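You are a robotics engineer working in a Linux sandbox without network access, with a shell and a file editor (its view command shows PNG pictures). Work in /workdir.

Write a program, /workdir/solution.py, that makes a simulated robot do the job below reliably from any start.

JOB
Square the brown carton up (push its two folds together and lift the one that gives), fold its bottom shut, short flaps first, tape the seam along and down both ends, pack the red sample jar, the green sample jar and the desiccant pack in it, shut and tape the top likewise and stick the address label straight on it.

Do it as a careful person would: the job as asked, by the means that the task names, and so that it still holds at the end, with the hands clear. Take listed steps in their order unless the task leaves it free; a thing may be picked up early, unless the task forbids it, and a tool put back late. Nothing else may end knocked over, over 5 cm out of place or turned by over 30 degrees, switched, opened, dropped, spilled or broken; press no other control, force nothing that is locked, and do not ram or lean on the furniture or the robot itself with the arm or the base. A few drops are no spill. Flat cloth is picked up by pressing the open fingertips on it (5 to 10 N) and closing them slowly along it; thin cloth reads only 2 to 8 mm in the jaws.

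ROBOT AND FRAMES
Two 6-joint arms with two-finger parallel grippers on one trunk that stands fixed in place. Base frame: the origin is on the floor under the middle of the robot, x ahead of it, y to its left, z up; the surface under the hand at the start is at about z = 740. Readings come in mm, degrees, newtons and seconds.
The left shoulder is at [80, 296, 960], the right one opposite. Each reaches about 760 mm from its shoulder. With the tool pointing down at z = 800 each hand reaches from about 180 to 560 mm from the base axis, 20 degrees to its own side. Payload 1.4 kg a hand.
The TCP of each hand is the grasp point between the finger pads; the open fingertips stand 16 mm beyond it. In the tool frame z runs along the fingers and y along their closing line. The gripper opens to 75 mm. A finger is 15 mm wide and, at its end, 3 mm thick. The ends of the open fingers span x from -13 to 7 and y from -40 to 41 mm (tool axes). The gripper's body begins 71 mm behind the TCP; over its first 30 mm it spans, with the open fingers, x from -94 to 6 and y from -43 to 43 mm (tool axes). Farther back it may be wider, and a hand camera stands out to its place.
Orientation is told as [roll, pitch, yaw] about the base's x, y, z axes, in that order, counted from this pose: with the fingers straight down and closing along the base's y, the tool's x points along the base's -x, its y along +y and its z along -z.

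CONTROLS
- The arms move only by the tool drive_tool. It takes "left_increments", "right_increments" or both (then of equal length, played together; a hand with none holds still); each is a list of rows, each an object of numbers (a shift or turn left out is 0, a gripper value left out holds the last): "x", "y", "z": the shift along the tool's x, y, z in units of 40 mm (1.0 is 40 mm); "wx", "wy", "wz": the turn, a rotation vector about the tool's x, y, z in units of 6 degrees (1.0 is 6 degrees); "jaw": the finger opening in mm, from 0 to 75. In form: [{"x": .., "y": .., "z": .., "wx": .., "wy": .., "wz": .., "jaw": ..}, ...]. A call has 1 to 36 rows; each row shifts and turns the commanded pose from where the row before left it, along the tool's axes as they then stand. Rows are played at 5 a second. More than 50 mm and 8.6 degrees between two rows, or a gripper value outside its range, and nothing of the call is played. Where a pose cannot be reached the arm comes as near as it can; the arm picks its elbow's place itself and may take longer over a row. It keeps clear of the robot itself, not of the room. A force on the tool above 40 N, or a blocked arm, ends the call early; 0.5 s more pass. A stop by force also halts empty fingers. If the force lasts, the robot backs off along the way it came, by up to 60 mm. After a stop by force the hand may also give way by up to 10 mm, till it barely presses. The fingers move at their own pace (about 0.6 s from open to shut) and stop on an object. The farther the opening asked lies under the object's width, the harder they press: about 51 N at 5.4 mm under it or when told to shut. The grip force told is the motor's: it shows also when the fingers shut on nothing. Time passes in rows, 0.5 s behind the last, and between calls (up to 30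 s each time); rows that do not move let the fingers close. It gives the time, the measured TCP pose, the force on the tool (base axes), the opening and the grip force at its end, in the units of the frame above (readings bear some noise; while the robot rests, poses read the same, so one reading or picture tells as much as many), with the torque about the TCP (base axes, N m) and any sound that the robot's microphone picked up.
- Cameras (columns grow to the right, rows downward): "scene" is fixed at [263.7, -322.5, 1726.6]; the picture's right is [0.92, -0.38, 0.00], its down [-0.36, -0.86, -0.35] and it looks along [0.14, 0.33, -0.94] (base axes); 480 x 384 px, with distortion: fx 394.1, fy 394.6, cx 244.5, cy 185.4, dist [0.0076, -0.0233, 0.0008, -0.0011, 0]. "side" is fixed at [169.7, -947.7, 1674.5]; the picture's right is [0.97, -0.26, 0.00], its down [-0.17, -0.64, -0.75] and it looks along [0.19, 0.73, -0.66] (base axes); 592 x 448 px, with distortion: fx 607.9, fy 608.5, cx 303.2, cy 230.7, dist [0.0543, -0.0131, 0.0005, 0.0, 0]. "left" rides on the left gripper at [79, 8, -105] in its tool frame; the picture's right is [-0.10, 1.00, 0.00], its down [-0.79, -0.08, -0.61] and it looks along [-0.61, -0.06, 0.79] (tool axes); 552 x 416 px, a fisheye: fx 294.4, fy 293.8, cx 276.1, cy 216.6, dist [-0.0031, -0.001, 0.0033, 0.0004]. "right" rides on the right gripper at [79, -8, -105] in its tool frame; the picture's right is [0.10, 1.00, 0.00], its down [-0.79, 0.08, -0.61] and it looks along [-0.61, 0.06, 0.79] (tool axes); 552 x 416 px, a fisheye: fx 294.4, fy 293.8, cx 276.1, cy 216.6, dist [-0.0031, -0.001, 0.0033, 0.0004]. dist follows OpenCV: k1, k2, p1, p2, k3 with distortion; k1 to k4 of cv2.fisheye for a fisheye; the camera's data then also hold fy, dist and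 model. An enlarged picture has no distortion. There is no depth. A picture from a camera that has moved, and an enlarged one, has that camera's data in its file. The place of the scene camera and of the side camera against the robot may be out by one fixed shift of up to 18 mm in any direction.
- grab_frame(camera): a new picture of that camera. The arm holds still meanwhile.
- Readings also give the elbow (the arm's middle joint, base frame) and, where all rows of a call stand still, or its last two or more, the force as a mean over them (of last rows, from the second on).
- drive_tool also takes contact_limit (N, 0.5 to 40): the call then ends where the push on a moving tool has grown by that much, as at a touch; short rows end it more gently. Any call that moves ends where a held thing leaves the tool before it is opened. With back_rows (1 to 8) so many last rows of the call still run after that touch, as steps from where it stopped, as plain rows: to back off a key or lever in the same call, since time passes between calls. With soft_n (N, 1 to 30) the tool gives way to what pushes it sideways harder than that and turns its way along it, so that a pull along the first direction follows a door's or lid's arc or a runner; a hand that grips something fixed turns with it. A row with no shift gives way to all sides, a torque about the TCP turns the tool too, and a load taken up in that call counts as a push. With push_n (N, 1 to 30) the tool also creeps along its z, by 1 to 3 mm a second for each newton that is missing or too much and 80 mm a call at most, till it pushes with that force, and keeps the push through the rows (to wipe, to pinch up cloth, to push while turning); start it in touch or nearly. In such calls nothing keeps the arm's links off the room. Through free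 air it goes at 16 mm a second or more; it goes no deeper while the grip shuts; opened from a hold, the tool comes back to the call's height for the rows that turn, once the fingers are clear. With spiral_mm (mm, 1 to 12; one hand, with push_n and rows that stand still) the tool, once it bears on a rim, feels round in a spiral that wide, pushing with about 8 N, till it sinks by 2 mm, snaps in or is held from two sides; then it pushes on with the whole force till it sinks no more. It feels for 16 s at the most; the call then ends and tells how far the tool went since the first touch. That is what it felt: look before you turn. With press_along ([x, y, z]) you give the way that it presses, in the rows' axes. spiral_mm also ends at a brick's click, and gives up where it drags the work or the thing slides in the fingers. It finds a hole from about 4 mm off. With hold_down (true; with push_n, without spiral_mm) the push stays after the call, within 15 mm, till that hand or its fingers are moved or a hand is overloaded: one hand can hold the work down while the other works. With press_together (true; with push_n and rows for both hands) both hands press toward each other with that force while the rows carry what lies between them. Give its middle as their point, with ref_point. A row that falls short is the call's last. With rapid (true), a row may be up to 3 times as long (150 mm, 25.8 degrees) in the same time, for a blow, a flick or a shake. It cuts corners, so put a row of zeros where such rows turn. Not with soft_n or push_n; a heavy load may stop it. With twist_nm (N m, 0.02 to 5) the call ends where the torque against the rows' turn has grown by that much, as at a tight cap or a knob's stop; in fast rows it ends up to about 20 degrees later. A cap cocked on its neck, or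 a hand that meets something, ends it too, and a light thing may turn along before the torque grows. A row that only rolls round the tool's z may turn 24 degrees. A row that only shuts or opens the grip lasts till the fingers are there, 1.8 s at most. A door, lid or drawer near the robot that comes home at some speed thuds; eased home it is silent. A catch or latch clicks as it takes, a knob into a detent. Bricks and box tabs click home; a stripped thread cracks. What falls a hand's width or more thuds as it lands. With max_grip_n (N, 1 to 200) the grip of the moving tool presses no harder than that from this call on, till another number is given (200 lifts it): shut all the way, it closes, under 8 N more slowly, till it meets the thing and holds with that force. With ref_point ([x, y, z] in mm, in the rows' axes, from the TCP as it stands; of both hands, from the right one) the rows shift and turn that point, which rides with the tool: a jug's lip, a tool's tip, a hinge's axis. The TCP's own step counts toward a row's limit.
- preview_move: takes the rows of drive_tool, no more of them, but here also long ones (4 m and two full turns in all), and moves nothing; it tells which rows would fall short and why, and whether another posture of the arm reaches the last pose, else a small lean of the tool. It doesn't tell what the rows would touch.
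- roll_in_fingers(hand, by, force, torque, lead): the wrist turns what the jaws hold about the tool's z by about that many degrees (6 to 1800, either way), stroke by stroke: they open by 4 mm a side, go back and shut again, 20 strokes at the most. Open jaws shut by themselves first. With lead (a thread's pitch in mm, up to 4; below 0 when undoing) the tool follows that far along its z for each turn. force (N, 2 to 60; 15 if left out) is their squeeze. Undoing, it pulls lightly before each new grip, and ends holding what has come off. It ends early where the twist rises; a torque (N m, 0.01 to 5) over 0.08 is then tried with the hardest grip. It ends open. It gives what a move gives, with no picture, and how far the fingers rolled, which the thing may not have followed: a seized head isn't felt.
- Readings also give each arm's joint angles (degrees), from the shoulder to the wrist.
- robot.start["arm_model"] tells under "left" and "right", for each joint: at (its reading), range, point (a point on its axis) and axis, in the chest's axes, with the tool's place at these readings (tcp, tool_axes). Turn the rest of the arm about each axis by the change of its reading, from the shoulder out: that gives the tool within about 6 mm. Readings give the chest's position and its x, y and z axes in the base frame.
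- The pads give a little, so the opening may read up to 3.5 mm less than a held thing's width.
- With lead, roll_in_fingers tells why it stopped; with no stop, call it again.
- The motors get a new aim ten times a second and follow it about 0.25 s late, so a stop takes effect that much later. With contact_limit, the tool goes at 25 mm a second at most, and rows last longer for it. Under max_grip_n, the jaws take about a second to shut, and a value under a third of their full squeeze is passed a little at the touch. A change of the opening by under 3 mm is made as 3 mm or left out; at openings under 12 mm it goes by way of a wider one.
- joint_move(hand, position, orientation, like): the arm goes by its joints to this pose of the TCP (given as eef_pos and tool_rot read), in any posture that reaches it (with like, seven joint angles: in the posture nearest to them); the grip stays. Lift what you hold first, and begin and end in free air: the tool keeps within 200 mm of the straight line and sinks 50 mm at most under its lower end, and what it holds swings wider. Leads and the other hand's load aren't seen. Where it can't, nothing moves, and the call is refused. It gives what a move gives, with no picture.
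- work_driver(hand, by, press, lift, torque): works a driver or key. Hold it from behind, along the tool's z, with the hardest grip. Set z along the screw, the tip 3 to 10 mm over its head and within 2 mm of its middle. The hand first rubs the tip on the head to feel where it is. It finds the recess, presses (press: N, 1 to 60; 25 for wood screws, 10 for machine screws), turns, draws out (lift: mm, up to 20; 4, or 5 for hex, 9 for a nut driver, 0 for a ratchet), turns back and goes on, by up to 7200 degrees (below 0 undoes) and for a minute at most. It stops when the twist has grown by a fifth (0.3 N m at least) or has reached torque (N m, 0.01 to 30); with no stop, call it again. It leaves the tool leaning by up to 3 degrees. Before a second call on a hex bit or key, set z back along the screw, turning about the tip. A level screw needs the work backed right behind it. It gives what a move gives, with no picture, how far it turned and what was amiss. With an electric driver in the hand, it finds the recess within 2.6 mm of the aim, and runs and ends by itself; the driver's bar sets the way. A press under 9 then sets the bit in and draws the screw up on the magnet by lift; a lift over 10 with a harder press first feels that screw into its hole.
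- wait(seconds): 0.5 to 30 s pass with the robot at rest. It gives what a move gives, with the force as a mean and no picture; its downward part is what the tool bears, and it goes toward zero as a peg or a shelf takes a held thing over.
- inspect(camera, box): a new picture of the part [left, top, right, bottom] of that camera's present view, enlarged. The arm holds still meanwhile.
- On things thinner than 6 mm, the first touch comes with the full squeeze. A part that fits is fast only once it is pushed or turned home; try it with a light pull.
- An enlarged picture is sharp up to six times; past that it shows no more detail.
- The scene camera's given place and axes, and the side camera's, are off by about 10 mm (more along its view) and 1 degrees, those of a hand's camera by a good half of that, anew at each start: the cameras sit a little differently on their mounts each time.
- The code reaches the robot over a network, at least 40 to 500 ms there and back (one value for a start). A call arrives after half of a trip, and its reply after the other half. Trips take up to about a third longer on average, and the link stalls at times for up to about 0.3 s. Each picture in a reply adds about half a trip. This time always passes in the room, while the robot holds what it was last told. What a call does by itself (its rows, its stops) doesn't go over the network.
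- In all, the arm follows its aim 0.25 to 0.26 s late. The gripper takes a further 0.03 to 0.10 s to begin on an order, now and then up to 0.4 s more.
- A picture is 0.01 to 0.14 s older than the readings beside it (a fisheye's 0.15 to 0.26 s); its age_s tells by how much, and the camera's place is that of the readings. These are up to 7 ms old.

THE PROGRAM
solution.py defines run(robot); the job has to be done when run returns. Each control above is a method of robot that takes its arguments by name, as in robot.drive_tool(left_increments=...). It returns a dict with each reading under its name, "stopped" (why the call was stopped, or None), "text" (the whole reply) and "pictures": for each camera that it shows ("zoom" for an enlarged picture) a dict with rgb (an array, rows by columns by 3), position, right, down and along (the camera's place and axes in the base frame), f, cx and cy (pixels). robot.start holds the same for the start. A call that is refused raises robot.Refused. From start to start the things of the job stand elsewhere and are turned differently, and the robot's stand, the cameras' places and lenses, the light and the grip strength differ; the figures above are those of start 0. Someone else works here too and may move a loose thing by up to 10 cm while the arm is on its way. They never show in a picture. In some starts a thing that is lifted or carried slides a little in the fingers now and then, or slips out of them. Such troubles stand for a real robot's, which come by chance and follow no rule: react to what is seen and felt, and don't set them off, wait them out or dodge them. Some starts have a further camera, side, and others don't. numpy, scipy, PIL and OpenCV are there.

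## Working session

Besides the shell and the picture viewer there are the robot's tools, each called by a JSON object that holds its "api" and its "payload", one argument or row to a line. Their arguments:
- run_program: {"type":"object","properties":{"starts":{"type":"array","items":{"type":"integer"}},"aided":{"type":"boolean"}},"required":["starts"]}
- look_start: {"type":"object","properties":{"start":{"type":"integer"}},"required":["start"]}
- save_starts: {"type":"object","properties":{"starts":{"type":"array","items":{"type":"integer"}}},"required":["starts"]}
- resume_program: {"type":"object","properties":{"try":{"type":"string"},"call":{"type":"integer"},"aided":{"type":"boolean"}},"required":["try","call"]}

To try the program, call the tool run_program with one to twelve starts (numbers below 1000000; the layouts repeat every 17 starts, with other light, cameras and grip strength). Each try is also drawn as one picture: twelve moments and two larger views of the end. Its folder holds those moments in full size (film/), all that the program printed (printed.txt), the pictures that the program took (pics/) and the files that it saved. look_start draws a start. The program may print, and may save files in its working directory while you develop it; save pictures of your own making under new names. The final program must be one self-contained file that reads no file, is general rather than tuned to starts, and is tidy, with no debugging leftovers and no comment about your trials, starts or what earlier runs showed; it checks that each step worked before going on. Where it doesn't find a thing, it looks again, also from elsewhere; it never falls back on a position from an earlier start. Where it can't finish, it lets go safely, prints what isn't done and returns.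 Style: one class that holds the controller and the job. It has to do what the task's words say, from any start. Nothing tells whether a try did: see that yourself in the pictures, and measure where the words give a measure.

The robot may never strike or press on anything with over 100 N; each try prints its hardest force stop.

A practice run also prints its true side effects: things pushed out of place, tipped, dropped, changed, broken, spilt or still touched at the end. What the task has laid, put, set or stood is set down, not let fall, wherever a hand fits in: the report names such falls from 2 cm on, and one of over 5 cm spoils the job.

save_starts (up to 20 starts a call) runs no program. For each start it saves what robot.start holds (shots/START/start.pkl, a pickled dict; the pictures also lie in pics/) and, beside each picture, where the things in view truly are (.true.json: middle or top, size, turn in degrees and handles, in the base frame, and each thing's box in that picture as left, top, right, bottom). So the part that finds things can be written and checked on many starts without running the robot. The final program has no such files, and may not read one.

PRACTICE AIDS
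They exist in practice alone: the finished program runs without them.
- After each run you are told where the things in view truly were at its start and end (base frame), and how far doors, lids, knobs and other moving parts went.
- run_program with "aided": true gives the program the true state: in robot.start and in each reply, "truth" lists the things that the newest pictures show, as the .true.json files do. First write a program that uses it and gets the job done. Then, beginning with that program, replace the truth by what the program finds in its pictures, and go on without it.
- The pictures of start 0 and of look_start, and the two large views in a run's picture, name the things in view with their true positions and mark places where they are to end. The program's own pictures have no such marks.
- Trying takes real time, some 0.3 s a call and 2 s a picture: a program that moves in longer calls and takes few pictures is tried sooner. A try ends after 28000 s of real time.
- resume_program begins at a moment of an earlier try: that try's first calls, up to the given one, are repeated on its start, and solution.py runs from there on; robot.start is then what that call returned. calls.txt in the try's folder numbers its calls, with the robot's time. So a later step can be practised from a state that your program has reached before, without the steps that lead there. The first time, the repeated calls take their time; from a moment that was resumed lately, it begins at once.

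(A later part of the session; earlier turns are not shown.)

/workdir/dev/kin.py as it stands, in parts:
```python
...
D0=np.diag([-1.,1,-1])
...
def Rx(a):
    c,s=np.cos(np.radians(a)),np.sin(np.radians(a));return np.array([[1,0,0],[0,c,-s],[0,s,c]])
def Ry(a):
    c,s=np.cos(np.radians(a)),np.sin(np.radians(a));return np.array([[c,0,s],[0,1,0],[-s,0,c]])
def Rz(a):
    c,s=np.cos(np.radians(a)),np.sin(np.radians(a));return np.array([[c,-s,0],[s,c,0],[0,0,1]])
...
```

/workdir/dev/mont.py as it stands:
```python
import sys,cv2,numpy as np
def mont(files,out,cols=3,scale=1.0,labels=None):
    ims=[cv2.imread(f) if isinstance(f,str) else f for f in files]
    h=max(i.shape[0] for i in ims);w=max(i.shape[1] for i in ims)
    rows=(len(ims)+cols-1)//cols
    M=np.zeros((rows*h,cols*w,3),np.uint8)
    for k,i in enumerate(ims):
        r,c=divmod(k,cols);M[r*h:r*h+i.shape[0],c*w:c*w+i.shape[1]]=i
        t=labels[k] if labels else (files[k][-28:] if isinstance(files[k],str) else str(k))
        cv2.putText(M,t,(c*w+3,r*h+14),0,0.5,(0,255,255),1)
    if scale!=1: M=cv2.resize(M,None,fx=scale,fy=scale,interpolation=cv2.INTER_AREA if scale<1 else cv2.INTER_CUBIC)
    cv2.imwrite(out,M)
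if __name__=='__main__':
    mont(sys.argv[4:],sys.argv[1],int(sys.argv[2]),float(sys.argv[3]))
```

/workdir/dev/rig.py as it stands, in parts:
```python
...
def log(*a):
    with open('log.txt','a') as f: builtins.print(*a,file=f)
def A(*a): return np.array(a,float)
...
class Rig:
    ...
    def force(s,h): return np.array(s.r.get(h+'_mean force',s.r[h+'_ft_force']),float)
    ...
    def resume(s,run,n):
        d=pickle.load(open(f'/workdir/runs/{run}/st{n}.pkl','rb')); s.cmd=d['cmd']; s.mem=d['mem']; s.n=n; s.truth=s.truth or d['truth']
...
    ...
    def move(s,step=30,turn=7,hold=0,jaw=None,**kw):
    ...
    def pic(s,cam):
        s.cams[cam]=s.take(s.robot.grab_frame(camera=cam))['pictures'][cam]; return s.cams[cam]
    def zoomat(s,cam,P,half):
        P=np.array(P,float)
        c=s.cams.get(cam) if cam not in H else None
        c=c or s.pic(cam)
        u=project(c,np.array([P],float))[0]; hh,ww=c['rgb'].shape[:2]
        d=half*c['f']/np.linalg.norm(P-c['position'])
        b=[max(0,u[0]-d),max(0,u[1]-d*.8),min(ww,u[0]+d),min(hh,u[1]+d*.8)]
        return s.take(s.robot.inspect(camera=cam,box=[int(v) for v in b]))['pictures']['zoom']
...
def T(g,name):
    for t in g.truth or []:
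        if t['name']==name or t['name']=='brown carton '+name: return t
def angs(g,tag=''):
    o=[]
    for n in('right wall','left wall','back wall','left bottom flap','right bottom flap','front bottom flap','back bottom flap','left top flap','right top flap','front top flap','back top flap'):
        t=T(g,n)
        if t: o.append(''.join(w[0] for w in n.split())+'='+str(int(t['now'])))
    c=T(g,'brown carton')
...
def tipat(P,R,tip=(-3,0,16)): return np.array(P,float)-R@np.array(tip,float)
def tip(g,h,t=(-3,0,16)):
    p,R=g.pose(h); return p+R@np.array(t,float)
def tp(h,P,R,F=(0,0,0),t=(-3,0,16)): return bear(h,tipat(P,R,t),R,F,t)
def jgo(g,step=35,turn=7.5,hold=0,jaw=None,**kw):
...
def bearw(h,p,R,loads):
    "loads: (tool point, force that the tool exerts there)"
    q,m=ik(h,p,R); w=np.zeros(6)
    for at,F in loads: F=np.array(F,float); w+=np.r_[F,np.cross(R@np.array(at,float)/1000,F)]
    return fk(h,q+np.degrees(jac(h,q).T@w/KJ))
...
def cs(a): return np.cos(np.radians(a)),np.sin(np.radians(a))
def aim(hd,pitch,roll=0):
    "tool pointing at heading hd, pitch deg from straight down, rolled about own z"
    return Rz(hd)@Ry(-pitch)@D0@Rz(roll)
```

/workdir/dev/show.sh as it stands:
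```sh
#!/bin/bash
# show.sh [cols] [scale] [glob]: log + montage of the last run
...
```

View /tmp/m.png

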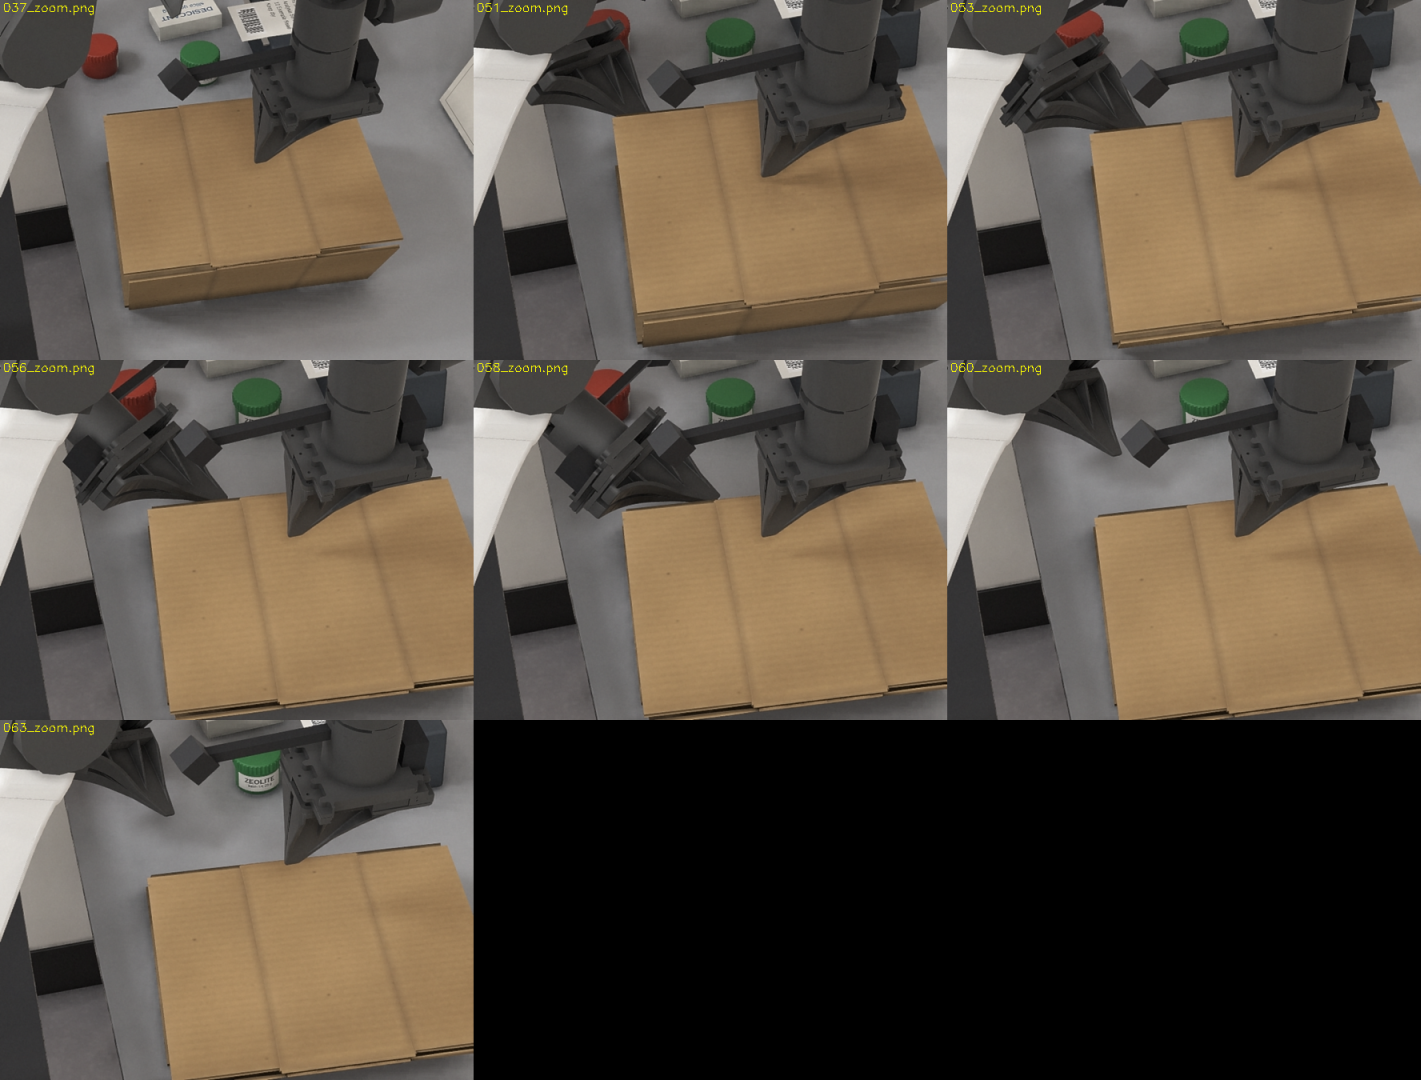

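```bash
cd /workdir
cat > solution.py <<'E'
import sys; sys.path.insert(0,'/workdir/dev')
from rig import *
def run(robot):
    g=Rig(robot); g.resume('021_start0',31)
    t=T(g,'brown carton'); hd=t['yaw']+90; C=Rz(hd); o=A(*t['centre'][:2],740)
    W=lambda a,b,z: o+C@A(a,b,z)
    RR=C@Rx(30)@D0; RL=C@Ry(-25)@Rx(-35)@D0; FT=(-3,39,16); RT=(-3,-37.5,16)
    def top(th,Fy,Fz,out=0):
        c,s=cs(th); r=126
        P=tipat(W(-15,-115-r*c-3.4*s-out,3.4+r*s-3.4*c),RR,RT)
        return bearw('right',P,RR,[(RT,C@A(0,Fy,0)),(FT,(0,0,-Fz))])
    def stop(F,out=0,z=5): return tp('left',W(-15,118+out,z),RL,C@A(0,-F,-2 if F else 0))
    def flap(f,r=58,off=6):
        c,s=cs(f); return tp('left',W(-47-r*c-off*s,115-r*s+off*c,60),aim(hd-70+25*f/90,58,65+20*f/90))
    p=top(59,0,0,25); g.move(right=[(p[0]+A(0,0,60),p[1]),p],left=[stop(0,20,40),stop(0,15,3)],jaw={'right':75},step=15)
    for th,Fy,Fz in((62,2,0),(75,3,1),(88,3,3),(89,2,15)):
        g.move(right=top(th,Fy,Fz),left=stop(Fy),step=8); g.pic('scene'); log(tip(g,'right',RT),g.force('right')); angs(g)
    g.move(left=[stop(0,15,15),stop(0,40,80)]); jgo(g,left=flap(0,off=25)); g.zoomat('side',W(-60,0,80),200); angs(g)
    for f in(30,60,85,105):
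        g.move(left=[flap(f-20),flap(f-10),flap(f)],step=8); g.zoomat('scene',W(-60,0,80),200); log(tip(g,'left'),g.force('left')); angs(g)
    g.move(left=[flap(60),flap(0,off=30)]); g.pic('scene'); angs(g)
    g.move(right=top(89,1,0),step=8); g.move(right=(g.cmd['right'][0]+A(0,-30,40),None),step=8); g.zoomat('side',W(-60,0,80),200); angs(g)
E
python3 dev/dry.py
```

```text
calls 25 margins {'left': np.float64(7.652570520639131), 'right': np.float64(14.53706657909592)}
```

{"api": "resume_program", "payload": {
  "try": "021_start0",
  "call": 31,
  "aided": true
}}

```text
start 0: the program ran to its end; ended at 64 s after 26 calls; force stops 0; side effects: none; picture: runs/023_start0/film.png
truly, at the start (base frame, mm): brown carton middle [412.0, -70.0, 742.0], turned -90.0 degrees; red sample jar middle [300.0, 237.0, 760.0], turned 121.0 degrees; brown carton inside top [367.0, -70.0, 823.0], turned -90.0 degrees; green sample jar middle [424.0, 189.0, 760.0], turned -6.0 degrees; desiccant pack middle [430.0, 304.0, 752.0], turned -174.0 degrees; address label middle [527.0, 190.0, 815.0], turned -90.0 degrees; brown carton left bottom flap middle [325.0, -35.0, 748.0], turned to 0.0 degrees (shut 90.0, open 0.0); brown carton front bottom flap middle [321.0, -70.0, 742.0], turned to 0.0 degrees (shut 90.0, open 0.0); brown carton left wall middle [412.0, -35.0, 748.0], turned to 2.0 degrees (shut 90.0, open 0.0); brown carton back bottom flap middle [321.0, -230.0, 751.0], turned to 0.0 degrees (shut 90.0, open 0.0); brown carton right bottom flap middle [324.0, -265.0, 745.0], turned to -0.0 degrees (shut 90.0, open 0.0); brown carton back wall middle [412.0, -230.0, 751.0], turned to 178.0 degrees (shut 90.0, open 0.0); brown carton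 left top flap middle [499.0, -35.0, 748.0], turned to 0.0 degrees (shut 90.0, open 0.0); brown carton front top flap middle [503.0, -70.0, 742.0], turned to 0.0 degrees (shut 90.0, open 0.0); brown carton right wall middle [412.0, -265.0, 745.0], turned to 2.0 degrees (shut 90.0, open 0.0); brown carton back top flap middle [503.0, -230.0, 751.0], turned to 0.0 degrees (shut 90.0, open 0.0)
truly, at the end (base frame, mm): brown carton middle [402.0, -68.0, 742.0], turned -98.0 degrees; red sample jar middle [300.0, 237.0, 760.0], turned 121.0 degrees; green sample jar middle [424.0, 189.0, 760.0], turned -6.0 degrees; desiccant pack middle [430.0, 304.0, 752.0], turned -174.0 degrees; address label middle [527.0, 190.0, 815.0], turned -90.0 degrees; brown carton left bottom flap middle [333.0, 32.0, 822.0], turned to 26.3 degrees (shut 90.0, open 0.0); brown carton back wall middle [401.0, -87.0, 905.0], turned to 96.8 degrees (shut 90.0, open 0.0); brown carton right wall middle [385.0, -193.0, 823.0], turned to 83.2 degrees (shut 90.0, open 0.0); brown carton right bottom flap middle [299.0, -181.0, 824.0], turned to -0.0 degrees (shut 90.0, open 0.0); brown carton back bottom flap middle [310.0, -74.0, 905.0], turned to 0.0 degrees (shut 90.0, open 0.0); brown carton left wall middle [418.0, 38.0, 824.0], turned to 83.2 degrees (shut 90.0, open 0.0); brown carton right top flap middle [472.0, -205.0, 823.0], turned to -0.0 degrees (shut 90.0, open 0.0); brown carton back top flap middle [491.0, -99.0, 904.0], turned to 0.0 degrees (shut 90.0, open 0.0); brown carton front bottom flap middle [312.0, -55.0, 742.0], turned to -0.7 degrees (shut 90.0, open 0.0); brown carton left top flap middle [505.0, 26.0, 823.0], turned to 0.0 degrees (shut 90.0, open 0.0); brown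 carton front top flap middle [493.0, -81.0, 742.0], turned to 1.1 degrees (shut 90.0, open 0.0)
truly, parts that move: brown carton left bottom flap turns from 90 (shut) to 0 (open) degrees: 0 at the start, 0 to 56.5 on the way, 26.3 at the end; brown carton front bottom flap turns from 90 (shut) to 0 (open) degrees: 0 at the start, -0.7 to 0.1 on the way, -0.7 at the end; brown carton left wall turns from 90 (shut) to 0 (open) degrees: 2 at the start, 2 to 89.2 on the way, 83.2 at the end; brown carton back bottom flap turns from 90 (shut) to 0 (open) degrees: 0 at the start, 0 to 0 on the way, 0 at the end; brown carton right bottom flap turns from 90 (shut) to 0 (open) degrees: -0 at the start, -0 to -0 on the way, -0 at the end; brown carton back wall turns from 90 (shut) to 0 (open) degrees: 178 at the start, 90.8 to 178 on the way, 96.8 at the end; brown carton left top flap turns from 90 (shut) to 0 (open) degrees: 0 at the start, 0 to 0 on the way, 0 at the end; brown carton front top flap turns from 90 (shut) to 0 (open) degrees: 0 at the start, 0 to 1.2 on the way, 1.1 at the end
```

```bash
cd /workdir; W=130 dev/show.sh 3 0.6 '*zoom'
```

```text
/workdir/runs/023_start0
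[ 366.4 -242.2  853.8] [ 0.7 -3.3  1.1]
#34  rw=60 lw=60 bw=119 lbf=0 rbf=0 fbf=0 bbf=0 ltf=0 rtf=0 ftf=1 btf=0 ([398.0, -67.0, 742.0], -95.0, 0)
[ 367.2 -221.9  867.7] [-0.5 -8.5  4.1]
#36  rw=68 lw=68 bw=111 lbf=0 rbf=0 fbf=0 bbf=0 ltf=0 rtf=0 btf=0 ([398.0, -67.0, 744.0], -95.0, 1)
[ 371.5 -183.8  875.9] [-1.6 -1.5  3.5]
#38  rw=88 lw=88 bw=91 lbf=0 rbf=0 fbf=0 bbf=0 ltf=0 rtf=0 ftf=1 btf=0 ([399.0, -68.0, 742.0], -95.0, 0)
[ 372.  -185.2  872.7] [-1.5 -1.6 16.7]
#40  rw=88 lw=88 bw=91 lbf=0 rbf=0 fbf=0 bbf=0 ltf=0 rtf=0 ftf=1 btf=0 ([399.0, -68.0, 742.0], -95.0, 0)
#44  rw=88 lw=88 bw=91 lbf=0 rbf=0 fbf=0 bbf=0 ltf=0 rtf=0 ftf=1 btf=0 ([399.0, -68.0, 742.0], -95.0, 0)
[303.2  46.  789.7] [-1.8  5.1  4.6]
#46  rw=88 lw=88 bw=91 lbf=8 rbf=0 fbf=0 bbf=0 ltf=0 rtf=0 ftf=1 btf=0 ([399.0, -68.0, 742.0], -95.0, 0)
[318.   38.9 776. ] [-2.2  8.1  2.3]
#48  rw=88 lw=88 bw=91 lbf=17 rbf=0 fbf=0 bbf=0 ltf=0 rtf=0 ftf=1 btf=0 ([399.0, -68.0, 742.0], -95.0, 0)
[330.8  23.5 771.8] [-5.5  7.8  2.6]
#50  rw=88 lw=88 bw=91 lbf=44 rbf=0 fbf=0 bbf=0 ltf=0 rtf=0 ftf=1 btf=0 ([399.0, -68.0, 742.0], -95.0, 0)
[346.6  18.5 770.8] [-6.2  5.7  3. ]
#52  rw=88 lw=88 bw=91 lbf=56 rbf=0 fbf=0 bbf=0 ltf=0 rtf=0 ftf=1 btf=0 ([404.0, -71.0, 742.0], -97.0, 0)
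#54  rw=88 lw=88 bw=91 lbf=26 rbf=0 fbf=0 bbf=0 ltf=0 rtf=0 ftf=1 btf=0 ([404.0, -71.0, 742.0], -97.0, 0)
#57  rw=83 lw=83 bw=96 lbf=26 rbf=0 fbf=0 bbf=0 ltf=0 rtf=0 ftf=1 btf=0 ([402.0, -68.0, 742.0], -98.0, 0)
```

```bash
cd /workdir; ls dev runs; cat solution.py
```

```text
dev:
__pycache__
dry.py
kin.py
mont.py
rig.py
show.sh
vis.py

runs:
002_start2
003_start2
004_start2
005_start0
006_start0
007_start0
008_start0
009_start0
010_start0
011_start0
012_start0
013_start0
014_start0
015_start0
016_start0
017_start0
018_start0
019_start0
020_start0
021_start0
022_start0
023_start0
import sys; sys.path.insert(0,'/workdir/dev')
from rig import *
def run(robot):
    g=Rig(robot); g.resume('021_start0',31)
    t=T(g,'brown carton'); hd=t['yaw']+90; C=Rz(hd); o=A(*t['centre'][:2],740)
    W=lambda a,b,z: o+C@A(a,b,z)
    RR=C@Rx(30)@D0; RL=C@Ry(-25)@Rx(-35)@D0; FT=(-3,39,16); RT=(-3,-37.5,16)
    def top(th,Fy,Fz,out=0):
        c,s=cs(th); r=126
        P=tipat(W(-15,-115-r*c-3.4*s-out,3.4+r*s-3.4*c),RR,RT)
        return bearw('right',P,RR,[(RT,C@A(0,Fy,0)),(FT,(0,0,-Fz))])
    def stop(F,out=0,z=5): return tp('left',W(-15,118+out,z),RL,C@A(0,-F,-2 if F else 0))
    def flap(f,r=58,off=6):
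        c,s=cs(f); return tp('left',W(-47-r*c-off*s,115-r*s+off*c,60),aim(hd-70+25*f/90,58,65+20*f/90))
    p=top(59,0,0,25); g.move(right=[(p[0]+A(0,0,60),p[1]),p],left=[stop(0,20,40),stop(0,15,3)],jaw={'right':75},step=15)
    for th,Fy,Fz in((62,2,0),(75,3,1),(88,3,3),(89,2,15)):
        g.move(right=top(th,Fy,Fz),left=stop(Fy),step=8); g.pic('scene'); log(tip(g,'right',RT),g.force('right')); angs(g)
    g.move(left=[stop(0,15,15),stop(0,40,80)]); jgo(g,left=flap(0,off=25)); g.zoomat('side',W(-60,0,80),200); angs(g)
    for f in(30,60,85,105):
        g.move(left=[flap(f-20),flap(f-10),flap(f)],step=8); g.zoomat('scene',W(-60,0,80),200); log(tip(g,'left'),g.force('left')); angs(g)
    g.move(left=[flap(60),flap(0,off=30)]); g.pic('scene'); angs(g)
    g.move(right=top(89,1,0),step=8); g.move(right=(g.cmd['right'][0]+A(0,-30,40),None),step=8); g.zoomat('side',W(-60,0,80),200); angs(g)
```

```bash
cd /workdir/dev; cat kin.py rig.py vis.py show.sh dry.py mont.py
```

```text
import numpy as np, pickle
from scipy.spatial.transform import Rotation as Rot
D0=np.diag([-1.,1,-1])
def rpy2R(r): return Rot.from_euler('xyz',r,degrees=True).as_matrix()@D0
def R2rpy(R): return Rot.from_matrix(R@D0).as_euler('xyz',degrees=True)
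def rot(ax,deg):
    ax=np.asarray(ax,float); return Rot.from_rotvec(ax/np.linalg.norm(ax)*np.radians(deg)).as_matrix()
def fk_model(m,q):
    R=np.eye(3);t=np.zeros(3)
    for a,p,q0,qq in zip(m['axis'],m['point'],m['at'],q):
        if np.linalg.norm(a)<.5: continue
        Rj=rot(a,qq-q0); p=np.array(p)
        t=R@(p-Rj@p)+t; R=R@Rj
    return R@np.array(m['tcp'])+t, R@np.array(m['tool_axes']).T

SG={'left':-1,'right':1}
LO=np.array([-148,-88,2,-88,2,-118.]);HI=np.array([173,118,175,88,178,118.])
def Rx(a):
    c,s=np.cos(np.radians(a)),np.sin(np.radians(a));return np.array([[1,0,0],[0,c,-s],[0,s,c]])
def Ry(a):
    c,s=np.cos(np.radians(a)),np.sin(np.radians(a));return np.array([[c,0,s],[0,1,0],[-s,0,c]])
def Rz(a):
    c,s=np.cos(np.radians(a)),np.sin(np.radians(a));return np.array([[c,-s,0],[s,c,0],[0,0,1]])
def fk(h,q,pts=False):
    "q: six angles"
    g=SG[h]; R=Rz(g*q[0]); p0=np.array([60,-300*g,960.])+R@[20,0,0]
    R=R@Ry(q[1]); p1=p0+R@[0,0,264]
    R=R@Ry(q[2]); p2=p1+R@[-60,0,245]
    R=R@Ry(q[3]); p3=p2+R@[0,0,74]
    R=R@Rx(g*(q[4]-90))@Rz(g*q[5]); p4=p3+R@[44,0,166.3]
    return (p4,R,[p0,p1,p2,p3]) if pts else (p4,R)
def ik(h,p,R):
    "returns q, margin (deg; <0 unreachable)"
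    g=SG[h]; w=np.asarray(p)-R@[44,0,166.3]-[60,-300*g,960]
    a=np.degrees(np.arctan2(w[1],w[0])); M=Rz(-a)@R; z=M[:,2]
    t=np.degrees(np.arctan2(z[0],z[2])); 
    if t<-60:t+=360
    b=-np.degrees(np.arcsin(np.clip(z[1],-1,1)))
    N=(Ry(t)@Rx(b)).T@M; c=np.degrees(np.arctan2(N[1,0],N[0,0]))
    r=np.hypot(w[0],w[1])-20-74*np.sin(np.radians(t)); zz=w[2]-74*np.cos(np.radians(t))
    d=np.hypot(r,zz); l=np.hypot(245,60)
    ce=(d*d-264**2-l*l)/(2*264*l); e=np.degrees(np.arccos(np.clip(ce,-1,1)))
    q2=np.degrees(np.arctan2(r,zz)-np.arctan2(l*np.sin(np.radians(e)),264+l*np.cos(np.radians(e))))
    q3=e+np.degrees(np.arctan2(60,245))
    q=np.array([g*a,q2,q3,t-q2-q3,90+g*b,g*c])
    m=min((q-LO).min(),(HI-q).min(),(264+l-d)/1.0)
    return q,m
def q6(r,h): 
    q=r[h+'_joint angles']; return np.array([q[0],q[1],q[3],q[4],q[5],q[6]])
if __name__=='__main__':
    np.set_printoptions(precision=2,suppress=True)
    for s in (0,3):
      st=pickle.load(open(f'/workdir/shots/{s}/start.pkl','rb'))
      for h in('left','right'):
        m=st['arm_model'][h]
        for k in range(2):
            q=np.random.uniform([-60,-20,30,-80,10,-110],[60,80,140,80,170,110])
            p,R=fk_model(m,[q[0],q[1],0,*q[2:]]); p2,R2=fk(h,q)
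            print(p+[0,0,960]-p2,abs(R-R2).max(),ik(h,p2,R2)[0]-q)
def jac(h,q):
    p,R=fk(h,q);J=np.zeros((6,6))
    for i in range(6):
        d=np.array(q,float);d[i]+=1e-3;p2,R2=fk(h,d)
        J[:3,i]=(p2-p)/1000/np.radians(1e-3);J[3:,i]=Rot.from_matrix(R2@R.T).as_rotvec()/np.radians(1e-3)
    return J
import numpy as np, cv2, time, pickle, builtins
from kin import *
np.set_printoptions(precision=1,suppress=True,linewidth=200)
H=('left','right')
def log(*a):
    with open('log.txt','a') as f: builtins.print(*a,file=f)
def A(*a): return np.array(a,float)
def frame(z,y=None,x=None):
    z=np.asarray(z,float);z=z/np.linalg.norm(z)
    if y is not None:
        y=np.asarray(y,float);y=y-z*(y@z);y/=np.linalg.norm(y);x=np.cross(y,z)
    else:
        x=np.asarray(x,float);x=x-z*(x@z);x/=np.linalg.norm(x);y=np.cross(z,x)
    return np.c_[x,y,z]
def ang(A,B): return np.degrees(Rot.from_matrix(A.T@B).magnitude())
def lerp(a,b,t): return a[0]+(b[0]-a[0])*t, a[1]@Rot.from_rotvec(Rot.from_matrix(a[1].T@b[1]).as_rotvec()*t).as_matrix()
class Rig:
    def __init__(s,robot,cmd=None):
        s.robot=robot; s.mem={}; s.n=0; s.r=robot.start; s.cmd={h:s.pose(h) for h in H}; s.truth=robot.start.get('truth'); s.cams=dict(robot.start.get('pictures',{}))
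    def pose(s,h): return np.array(s.r[h+'_eef_pos'],float),rpy2R(s.r[h+'_tool_rot'])
    def force(s,h): return np.array(s.r.get(h+'_mean force',s.r[h+'_ft_force']),float)
    def take(s,r):
        if 'left_eef_pos' in r: s.r=r
        if r.get('truth'): s.truth=r['truth']
        s.n=getattr(s,'n',0)+1; s.save()
        return r
    def save(s): pickle.dump({k:v for k,v in s.r.items() if k not in('pictures',)}|{'truth':s.truth,'cmd':s.cmd,'mem':s.mem},open(f'st{s.n}.pkl','wb'))
    def resume(s,run,n):
        d=pickle.load(open(f'/workdir/runs/{run}/st{n}.pkl','rb')); s.cmd=d['cmd']; s.mem=d['mem']; s.n=n; s.truth=s.truth or d['truth']
        if type(s.robot).__name__=='Fake': s.robot.P=dict(s.cmd); s.robot.r.update(d); s.truth=d['truth']; s.r=d
    def st(s,h,tag=''):
        tag=f'#{s.n} {tag}'
        p,R=s.pose(h);c=s.cmd[h]
        log(f"{tag} t={s.r['time_s']} {h[0]} p={p} e={p-c[0]} er={np.degrees(Rot.from_matrix(R@c[1].T).as_rotvec())} F={s.force(h)} w={s.r[h+'_grip_width']} {(s.r['stopped'] or '')[:70]}")
    def play(s,paths,jaw=None,**kw):
        "paths: hand -> list of poses"
        n=len(next(iter(paths.values())))
        for h,P in paths.items():
            for p,R in P:
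                q,m=ik(h,p,R)
                if m<0.5: log('UNREACHABLE',h,p,R2rpy(R),q); raise RuntimeError('unreachable')
        for i in range(0,n,36):
            args={}
            for h,P in paths.items():
                a=s.cmd[h];rows=[]
                for b in P[i:i+36]:
                    row=dict(zip(('x','y','z','wx','wy','wz'),map(float,[*(a[1].T@(b[0]-a[0])/40),*(np.degrees(Rot.from_matrix(a[1].T@b[1]).as_rotvec())/6)])))
                    j=jaw.get(h) if isinstance(jaw,dict) else jaw
                    if j is not None: row['jaw']=float(j)
                    rows.append(row);a=b
                args[h+'_increments']=rows
            r=s.take(s.robot.drive_tool(**args,**kw))
            if r['stopped']:
                log('STOP',r['stopped'])
                for h in paths: s.cmd[h]=s.pose(h)
                s.save(); return r
            for h,P in paths.items(): s.cmd[h]=P[i:i+36][-1]
            s.save()
        return r
    def move(s,step=30,turn=7,hold=0,jaw=None,**kw):
        "left/right: a pose or a list of poses"
        tg={h:kw.pop(h) for h in H if h in kw}
        tg={h:(t if isinstance(t,list) else [t]) for h,t in tg.items()}
        paths={h:[] for h in tg}; cur=dict(s.cmd)
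        for k in range(len(next(iter(tg.values())))):
            w={h:(cur[h][0] if t[k][0] is None else np.array(t[k][0],float),cur[h][1] if t[k][1] is None else t[k][1]) for h,t in tg.items()}
            n=max(int(np.ceil(max(np.linalg.norm(t[0]-cur[h][0])/step-1e-6,ang(t[1],cur[h][1])/turn-1e-6,1))) for h,t in w.items())
            for h in w: paths[h]+=[lerp(cur[h],w[h],(i+1)/n) for i in range(n)]; cur[h]=w[h]
        for h in tg: paths[h]+=[cur[h]]*hold
        return s.play(paths,jaw,**kw)
    def rel(s,h,d,**kw): return s.move(**{h:(s.cmd[h][0]+d,None)},**kw)
    def jaw(s,h,w,n=3,**kw):
        return s.take(s.robot.drive_tool(**{h+'_increments':[{'jaw':float(w)}]*n},**kw))
    def jmove(s,h,p,R):
        q,m=ik(h,p,R)
        if m<.5: log('UNREACHABLE',h,p,q); raise RuntimeError('unreachable')
        r=s.take(s.robot.joint_move(hand=h,position=[float(v) for v in p],orientation=[float(v) for v in R2rpy(R)],like=[float(v) for v in (q[0],q[1],0,*q[2:])]))
        s.cmd[h]=(np.array(p,float),R); s.save(); return r
    def pic(s,cam):
        s.cams[cam]=s.take(s.robot.grab_frame(camera=cam))['pictures'][cam]; return s.cams[cam]
    def zoomat(s,cam,P,half):
        P=np.array(P,float)
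        c=s.cams.get(cam) if cam not in H else None
        c=c or s.pic(cam)
        u=project(c,np.array([P],float))[0]; hh,ww=c['rgb'].shape[:2]
        d=half*c['f']/np.linalg.norm(P-c['position'])
        b=[max(0,u[0]-d),max(0,u[1]-d*.8),min(ww,u[0]+d),min(hh,u[1]+d*.8)]
        return s.take(s.robot.inspect(camera=cam,box=[int(v) for v in b]))['pictures']['zoom']
def project(c,P):
    X=(P-c['position'])@np.c_[c['right'],c['down'],c['along']]
    K=np.array([[c['f'],0,c['cx']],[0,c.get('fy',c['f']),c['cy']],[0,0,1]])
    if c.get('model')=='fisheye':
        r=np.hypot(X[:,0],X[:,1]);t=np.arctan2(r,X[:,2]);k=c['dist']
        t=t*(1+k[0]*t**2+k[1]*t**4+k[2]*t**6+k[3]*t**8)
        return X[:,:2]*(t/np.maximum(r,1e-9))[:,None]*[K[0,0],K[1,1]]+K[:2,2]
    return cv2.projectPoints(X.reshape(-1,1,3),np.zeros(3),np.zeros(3),K,np.array(c.get('dist',[0.]*5),float))[0].reshape(-1,2)
def T(g,name):
    for t in g.truth or []:
        if t['name']==name or t['name']=='brown carton '+name: return t
def angs(g,tag=''):
    o=[]
    for n in('right wall','left wall','back wall','left bottom flap','right bottom flap','front bottom flap','back bottom flap','left top flap','right top flap','front top flap','back top flap'):
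        t=T(g,n)
        if t: o.append(''.join(w[0] for w in n.split())+'='+str(int(t['now'])))
    c=T(g,'brown carton')
    log(f'#{g.n}',tag,' '.join(o),(c['centre'],c['yaw'],c['tilt']) if c else None)
KJ=np.array([80,80,80,10,10,10.])
def bear(h,p,R,F,at=(0,0,16),M=(0,0,0)):
    "pose to command so that the tool stands at p,R while it pushes with F at the tool point at"
    q,m=ik(h,p,R); F=np.array(F,float)
    w=np.r_[F,np.cross(R@np.array(at,float)/1000,F)+M]
    return fk(h,q+np.degrees(jac(h,q).T@w/KJ))
def tipat(P,R,tip=(-3,0,16)): return np.array(P,float)-R@np.array(tip,float)
def tip(g,h,t=(-3,0,16)):
    p,R=g.pose(h); return p+R@np.array(t,float)
def tp(h,P,R,F=(0,0,0),t=(-3,0,16)): return bear(h,tipat(P,R,t),R,F,t)
def jgo(g,step=35,turn=7.5,hold=0,jaw=None,**kw):
    "joint-space interpolation played as rows"
    tg={h:kw.pop(h) for h in H if h in kw}; Q={}
    for h,t in tg.items():
        q,m=ik(h,*t)
        if m<.5: log('UNREACHABLE',h,t[0],q); raise RuntimeError('unreachable')
        Q[h]=(ik(h,*g.cmd[h])[0],q)
    n=1
    while True:
        P={h:[fk(h,a+(b-a)*i/n) for i in range(n+1)] for h,(a,b) in Q.items()}
        if all(np.linalg.norm(a[0]-b[0])<=step and ang(a[1],b[1])<=turn for p in P.values() for a,b in zip(p,p[1:])): break
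        n+=1
    return g.play({h:p[1:]+[p[-1]]*hold for h,p in P.items()},jaw,**kw)
def bearw(h,p,R,loads):
    "loads: (tool point, force that the tool exerts there)"
    q,m=ik(h,p,R); w=np.zeros(6)
    for at,F in loads: F=np.array(F,float); w+=np.r_[F,np.cross(R@np.array(at,float)/1000,F)]
    return fk(h,q+np.degrees(jac(h,q).T@w/KJ))
GG=Ry(-25)@D0; ROLLER=A(235.5,-32.5,0); GCOM=A(115,10,0)
def U(hd,lean,side=0): return Rz(hd)@Rx(90+side)@Rz(-(90-lean))
def gunp(P,Rg,F=(0,0,0)):
    R=Rg@GG; return bearw('right',np.array(P,float)-Rg@ROLLER,R,[(GG.T@GCOM,(0,0,4.3)),(GG.T@ROLLER,F)])
def roller(g):
    p,R=g.pose('right'); return p+R@GG.T@ROLLER
def cs(a): return np.cos(np.radians(a)),np.sin(np.radians(a))
def aim(hd,pitch,roll=0):
    "tool pointing at heading hd, pitch deg from straight down, rolled about own z"
    return Rz(hd)@Ry(-pitch)@D0@Rz(roll)
import numpy as np, cv2, json
from rig import project
def load(f):
    c=json.load(open(f[:-4]+'.json'))
    for k in('position','right','down','along'): c[k]=np.array(c[k])
    c['rgb']=cv2.imread(f)[:,:,::-1].copy(); return c
def rays(c,uv):
    uv=np.atleast_2d(np.array(uv,float))
    K=np.array([[c['f'],0,c['cx']],[0,c.get('fy',c['f']),c['cy']],[0,0,1]])
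    if c.get('model')=='fisheye':
        m=(uv-K[:2,2])/[K[0,0],K[1,1]]; td=np.maximum(np.hypot(*m.T),1e-9); t=td.copy(); k=c['dist']
        for _ in range(5): t=td/(1+k[0]*t**2+k[1]*t**4+k[2]*t**6+k[3]*t**8)
        X=np.c_[m*(np.sin(t)/td)[:,None],np.cos(t)]
    else:
        X=np.c_[cv2.undistortPoints(uv.reshape(-1,1,2),K,np.array(c.get('dist',[0.]*5),float)).reshape(-1,2),np.ones(len(uv))]
    X=X@np.array([c['right'],c['down'],c['along']]); return X/np.linalg.norm(X,axis=1)[:,None]
def hit(c,uv,p0,n=(0,0,1)):
    if np.isscalar(p0): p0=np.array([0,0,p0])
    d=rays(c,uv); n=np.array(n,float); return c['position']+d*(((p0-c['position'])@n)/(d@n))[:,None]
def ortho(c,o,u,v,w,h,s=2.0,grid=0):
    "view of the plane o+a*u+b*v, a in w, b in h (b upward)"
    a,b=np.meshgrid(np.arange(w[0],w[1],1/s),np.arange(h[1],h[0],-1/s))
    P=np.array(o,float)+a[...,None]*np.array(u,float)+b[...,None]*np.array(v,float)
    uv=project(c,P.reshape(-1,3)).reshape(*a.shape,2).astype(np.float32)
    im=cv2.remap(c['rgb'],uv[...,0],uv[...,1],cv2.INTER_LINEAR)[:,:,::-1].copy()
    if grid:
        for x in range(int(np.ceil(w[0]/grid))*grid,int(w[1]),grid):
            X=int((x-w[0])*s); im[::3,X]=(0,255,0); cv2.putText(im,str(x),(X+1,10),0,.33,(0,255,255))
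        for y in range(int(np.ceil(h[0]/grid))*grid+grid*(h[0]%grid==0),int(h[1]),grid):
            Y=int((h[1]-y)*s); im[Y,::3]=(0,255,0); cv2.putText(im,str(y),(0,Y-1),0,.33,(0,255,255))
    return im
#!/bin/bash
# show.sh [cols] [scale] [glob]: log + montage of the last run
rm -f /tmp/m.png; d=$(ls -d /workdir/runs/* | tail -1); echo $d; cut -c1-${W:-400} $d/log.txt; cd $d/pics; f=$(ls ${3:-*}.png | grep -v ^000); [ -n "$f" ] && python3 /workdir/dev/mont.py /tmp/m.png ${1:-3} ${2:-0.8} $f
"dry run of solution.py without physics: python3 dev/dry.py [run_dir_with_state.pkl]"
import sys,pickle,json,os,runpy,copy; sys.path.insert(0,'/workdir/dev')
from rig import *
class Fake:
    class Refused(Exception): pass
    def __init__(s,st):
        s.start=st; s.r=dict(st); s.P={h:(A(*st[h+'_eef_pos']),rpy2R(st[h+'_tool_rot'])) for h in H}; s.n=0; s.m={h:99 for h in H}
    def out(s):
        s.n+=1; r=dict(s.r); r['stopped']=None; r['text']=''
        for h in H:
            r[h+'_eef_pos']=list(s.P[h][0]); r[h+'_tool_rot']=list(R2rpy(s.P[h][1])); q=ik(h,*s.P[h])[0]; r[h+'_joint angles']=[q[0],q[1],0,*q[2:]]
        r['pictures']=dict(s.start['pictures']); r['pictures']['zoom']=r['pictures'].get('scene'); return r
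    def drive_tool(s,**k):
        for h in H:
            for w in k.get(h+'_increments',[]):
                p,R=s.P[h]; d=A(*[w.get(a,0) for a in'xyz'])*40; t=A(*[w.get('w'+a,0) for a in'xyz'])*6
                assert np.linalg.norm(d)<=50 and np.linalg.norm(t)<=8.6,(d,t)
                s.P[h]=(p+R@d,R@Rot.from_rotvec(np.radians(t)).as_matrix()); s.m[h]=min(s.m[h],ik(h,*s.P[h])[1])
        return s.out()
    def joint_move(s,hand,position,orientation,like=None): s.P[hand]=(A(*position),rpy2R(orientation)); return s.out()
    def __getattr__(s,n): return lambda **k:s.out()
st=pickle.load(open('/workdir/shots/0/start.pkl','rb')); st['truth']=json.load(open('/workdir/shots/0/pics/000_side.true.json'))['things']+[{'name':'blue tape gun','centre':[436,-486,769],'yaw':10,'handles':[[347,-519,769]]}]
if len(sys.argv)>1: st.update(pickle.load(open(sys.argv[1],'rb')))
os.makedirs('/tmp/dry',exist_ok=True); os.chdir('/tmp/dry'); open('log.txt','w')
f=Fake(st)
try: runpy.run_path('/workdir/solution.py')['run'](f)
except Exception as e:
    import traceback; print(''.join(traceback.format_exc().splitlines(True)[-12:])); os.system('tail -1 log.txt')
print('calls',f.n,'margins',f.m)
import sys,cv2,numpy as np
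def mont(files,out,cols=3,scale=1.0,labels=None):
    ims=[cv2.imread(f) if isinstance(f,str) else f for f in files]
    h=max(i.shape[0] for i in ims);w=max(i.shape[1] for i in ims)
    rows=(len(ims)+cols-1)//cols
    M=np.zeros((rows*h,cols*w,3),np.uint8)
    for k,i in enumerate(ims):
        r,c=divmod(k,cols);M[r*h:r*h+i.shape[0],c*w:c*w+i.shape[1]]=i
        t=labels[k] if labels else (files[k][-28:] if isinstance(files[k],str) else str(k))
        cv2.putText(M,t,(c*w+3,r*h+14),0,0.5,(0,255,255),1)
    if scale!=1: M=cv2.resize(M,None,fx=scale,fy=scale,interpolation=cv2.INTER_AREA if scale<1 else cv2.INTER_CUBIC)
    cv2.imwrite(out,M)
if __name__=='__main__':
    mont(sys.argv[4:],sys.argv[1],int(sys.argv[2]),float(sys.argv[3]))
```

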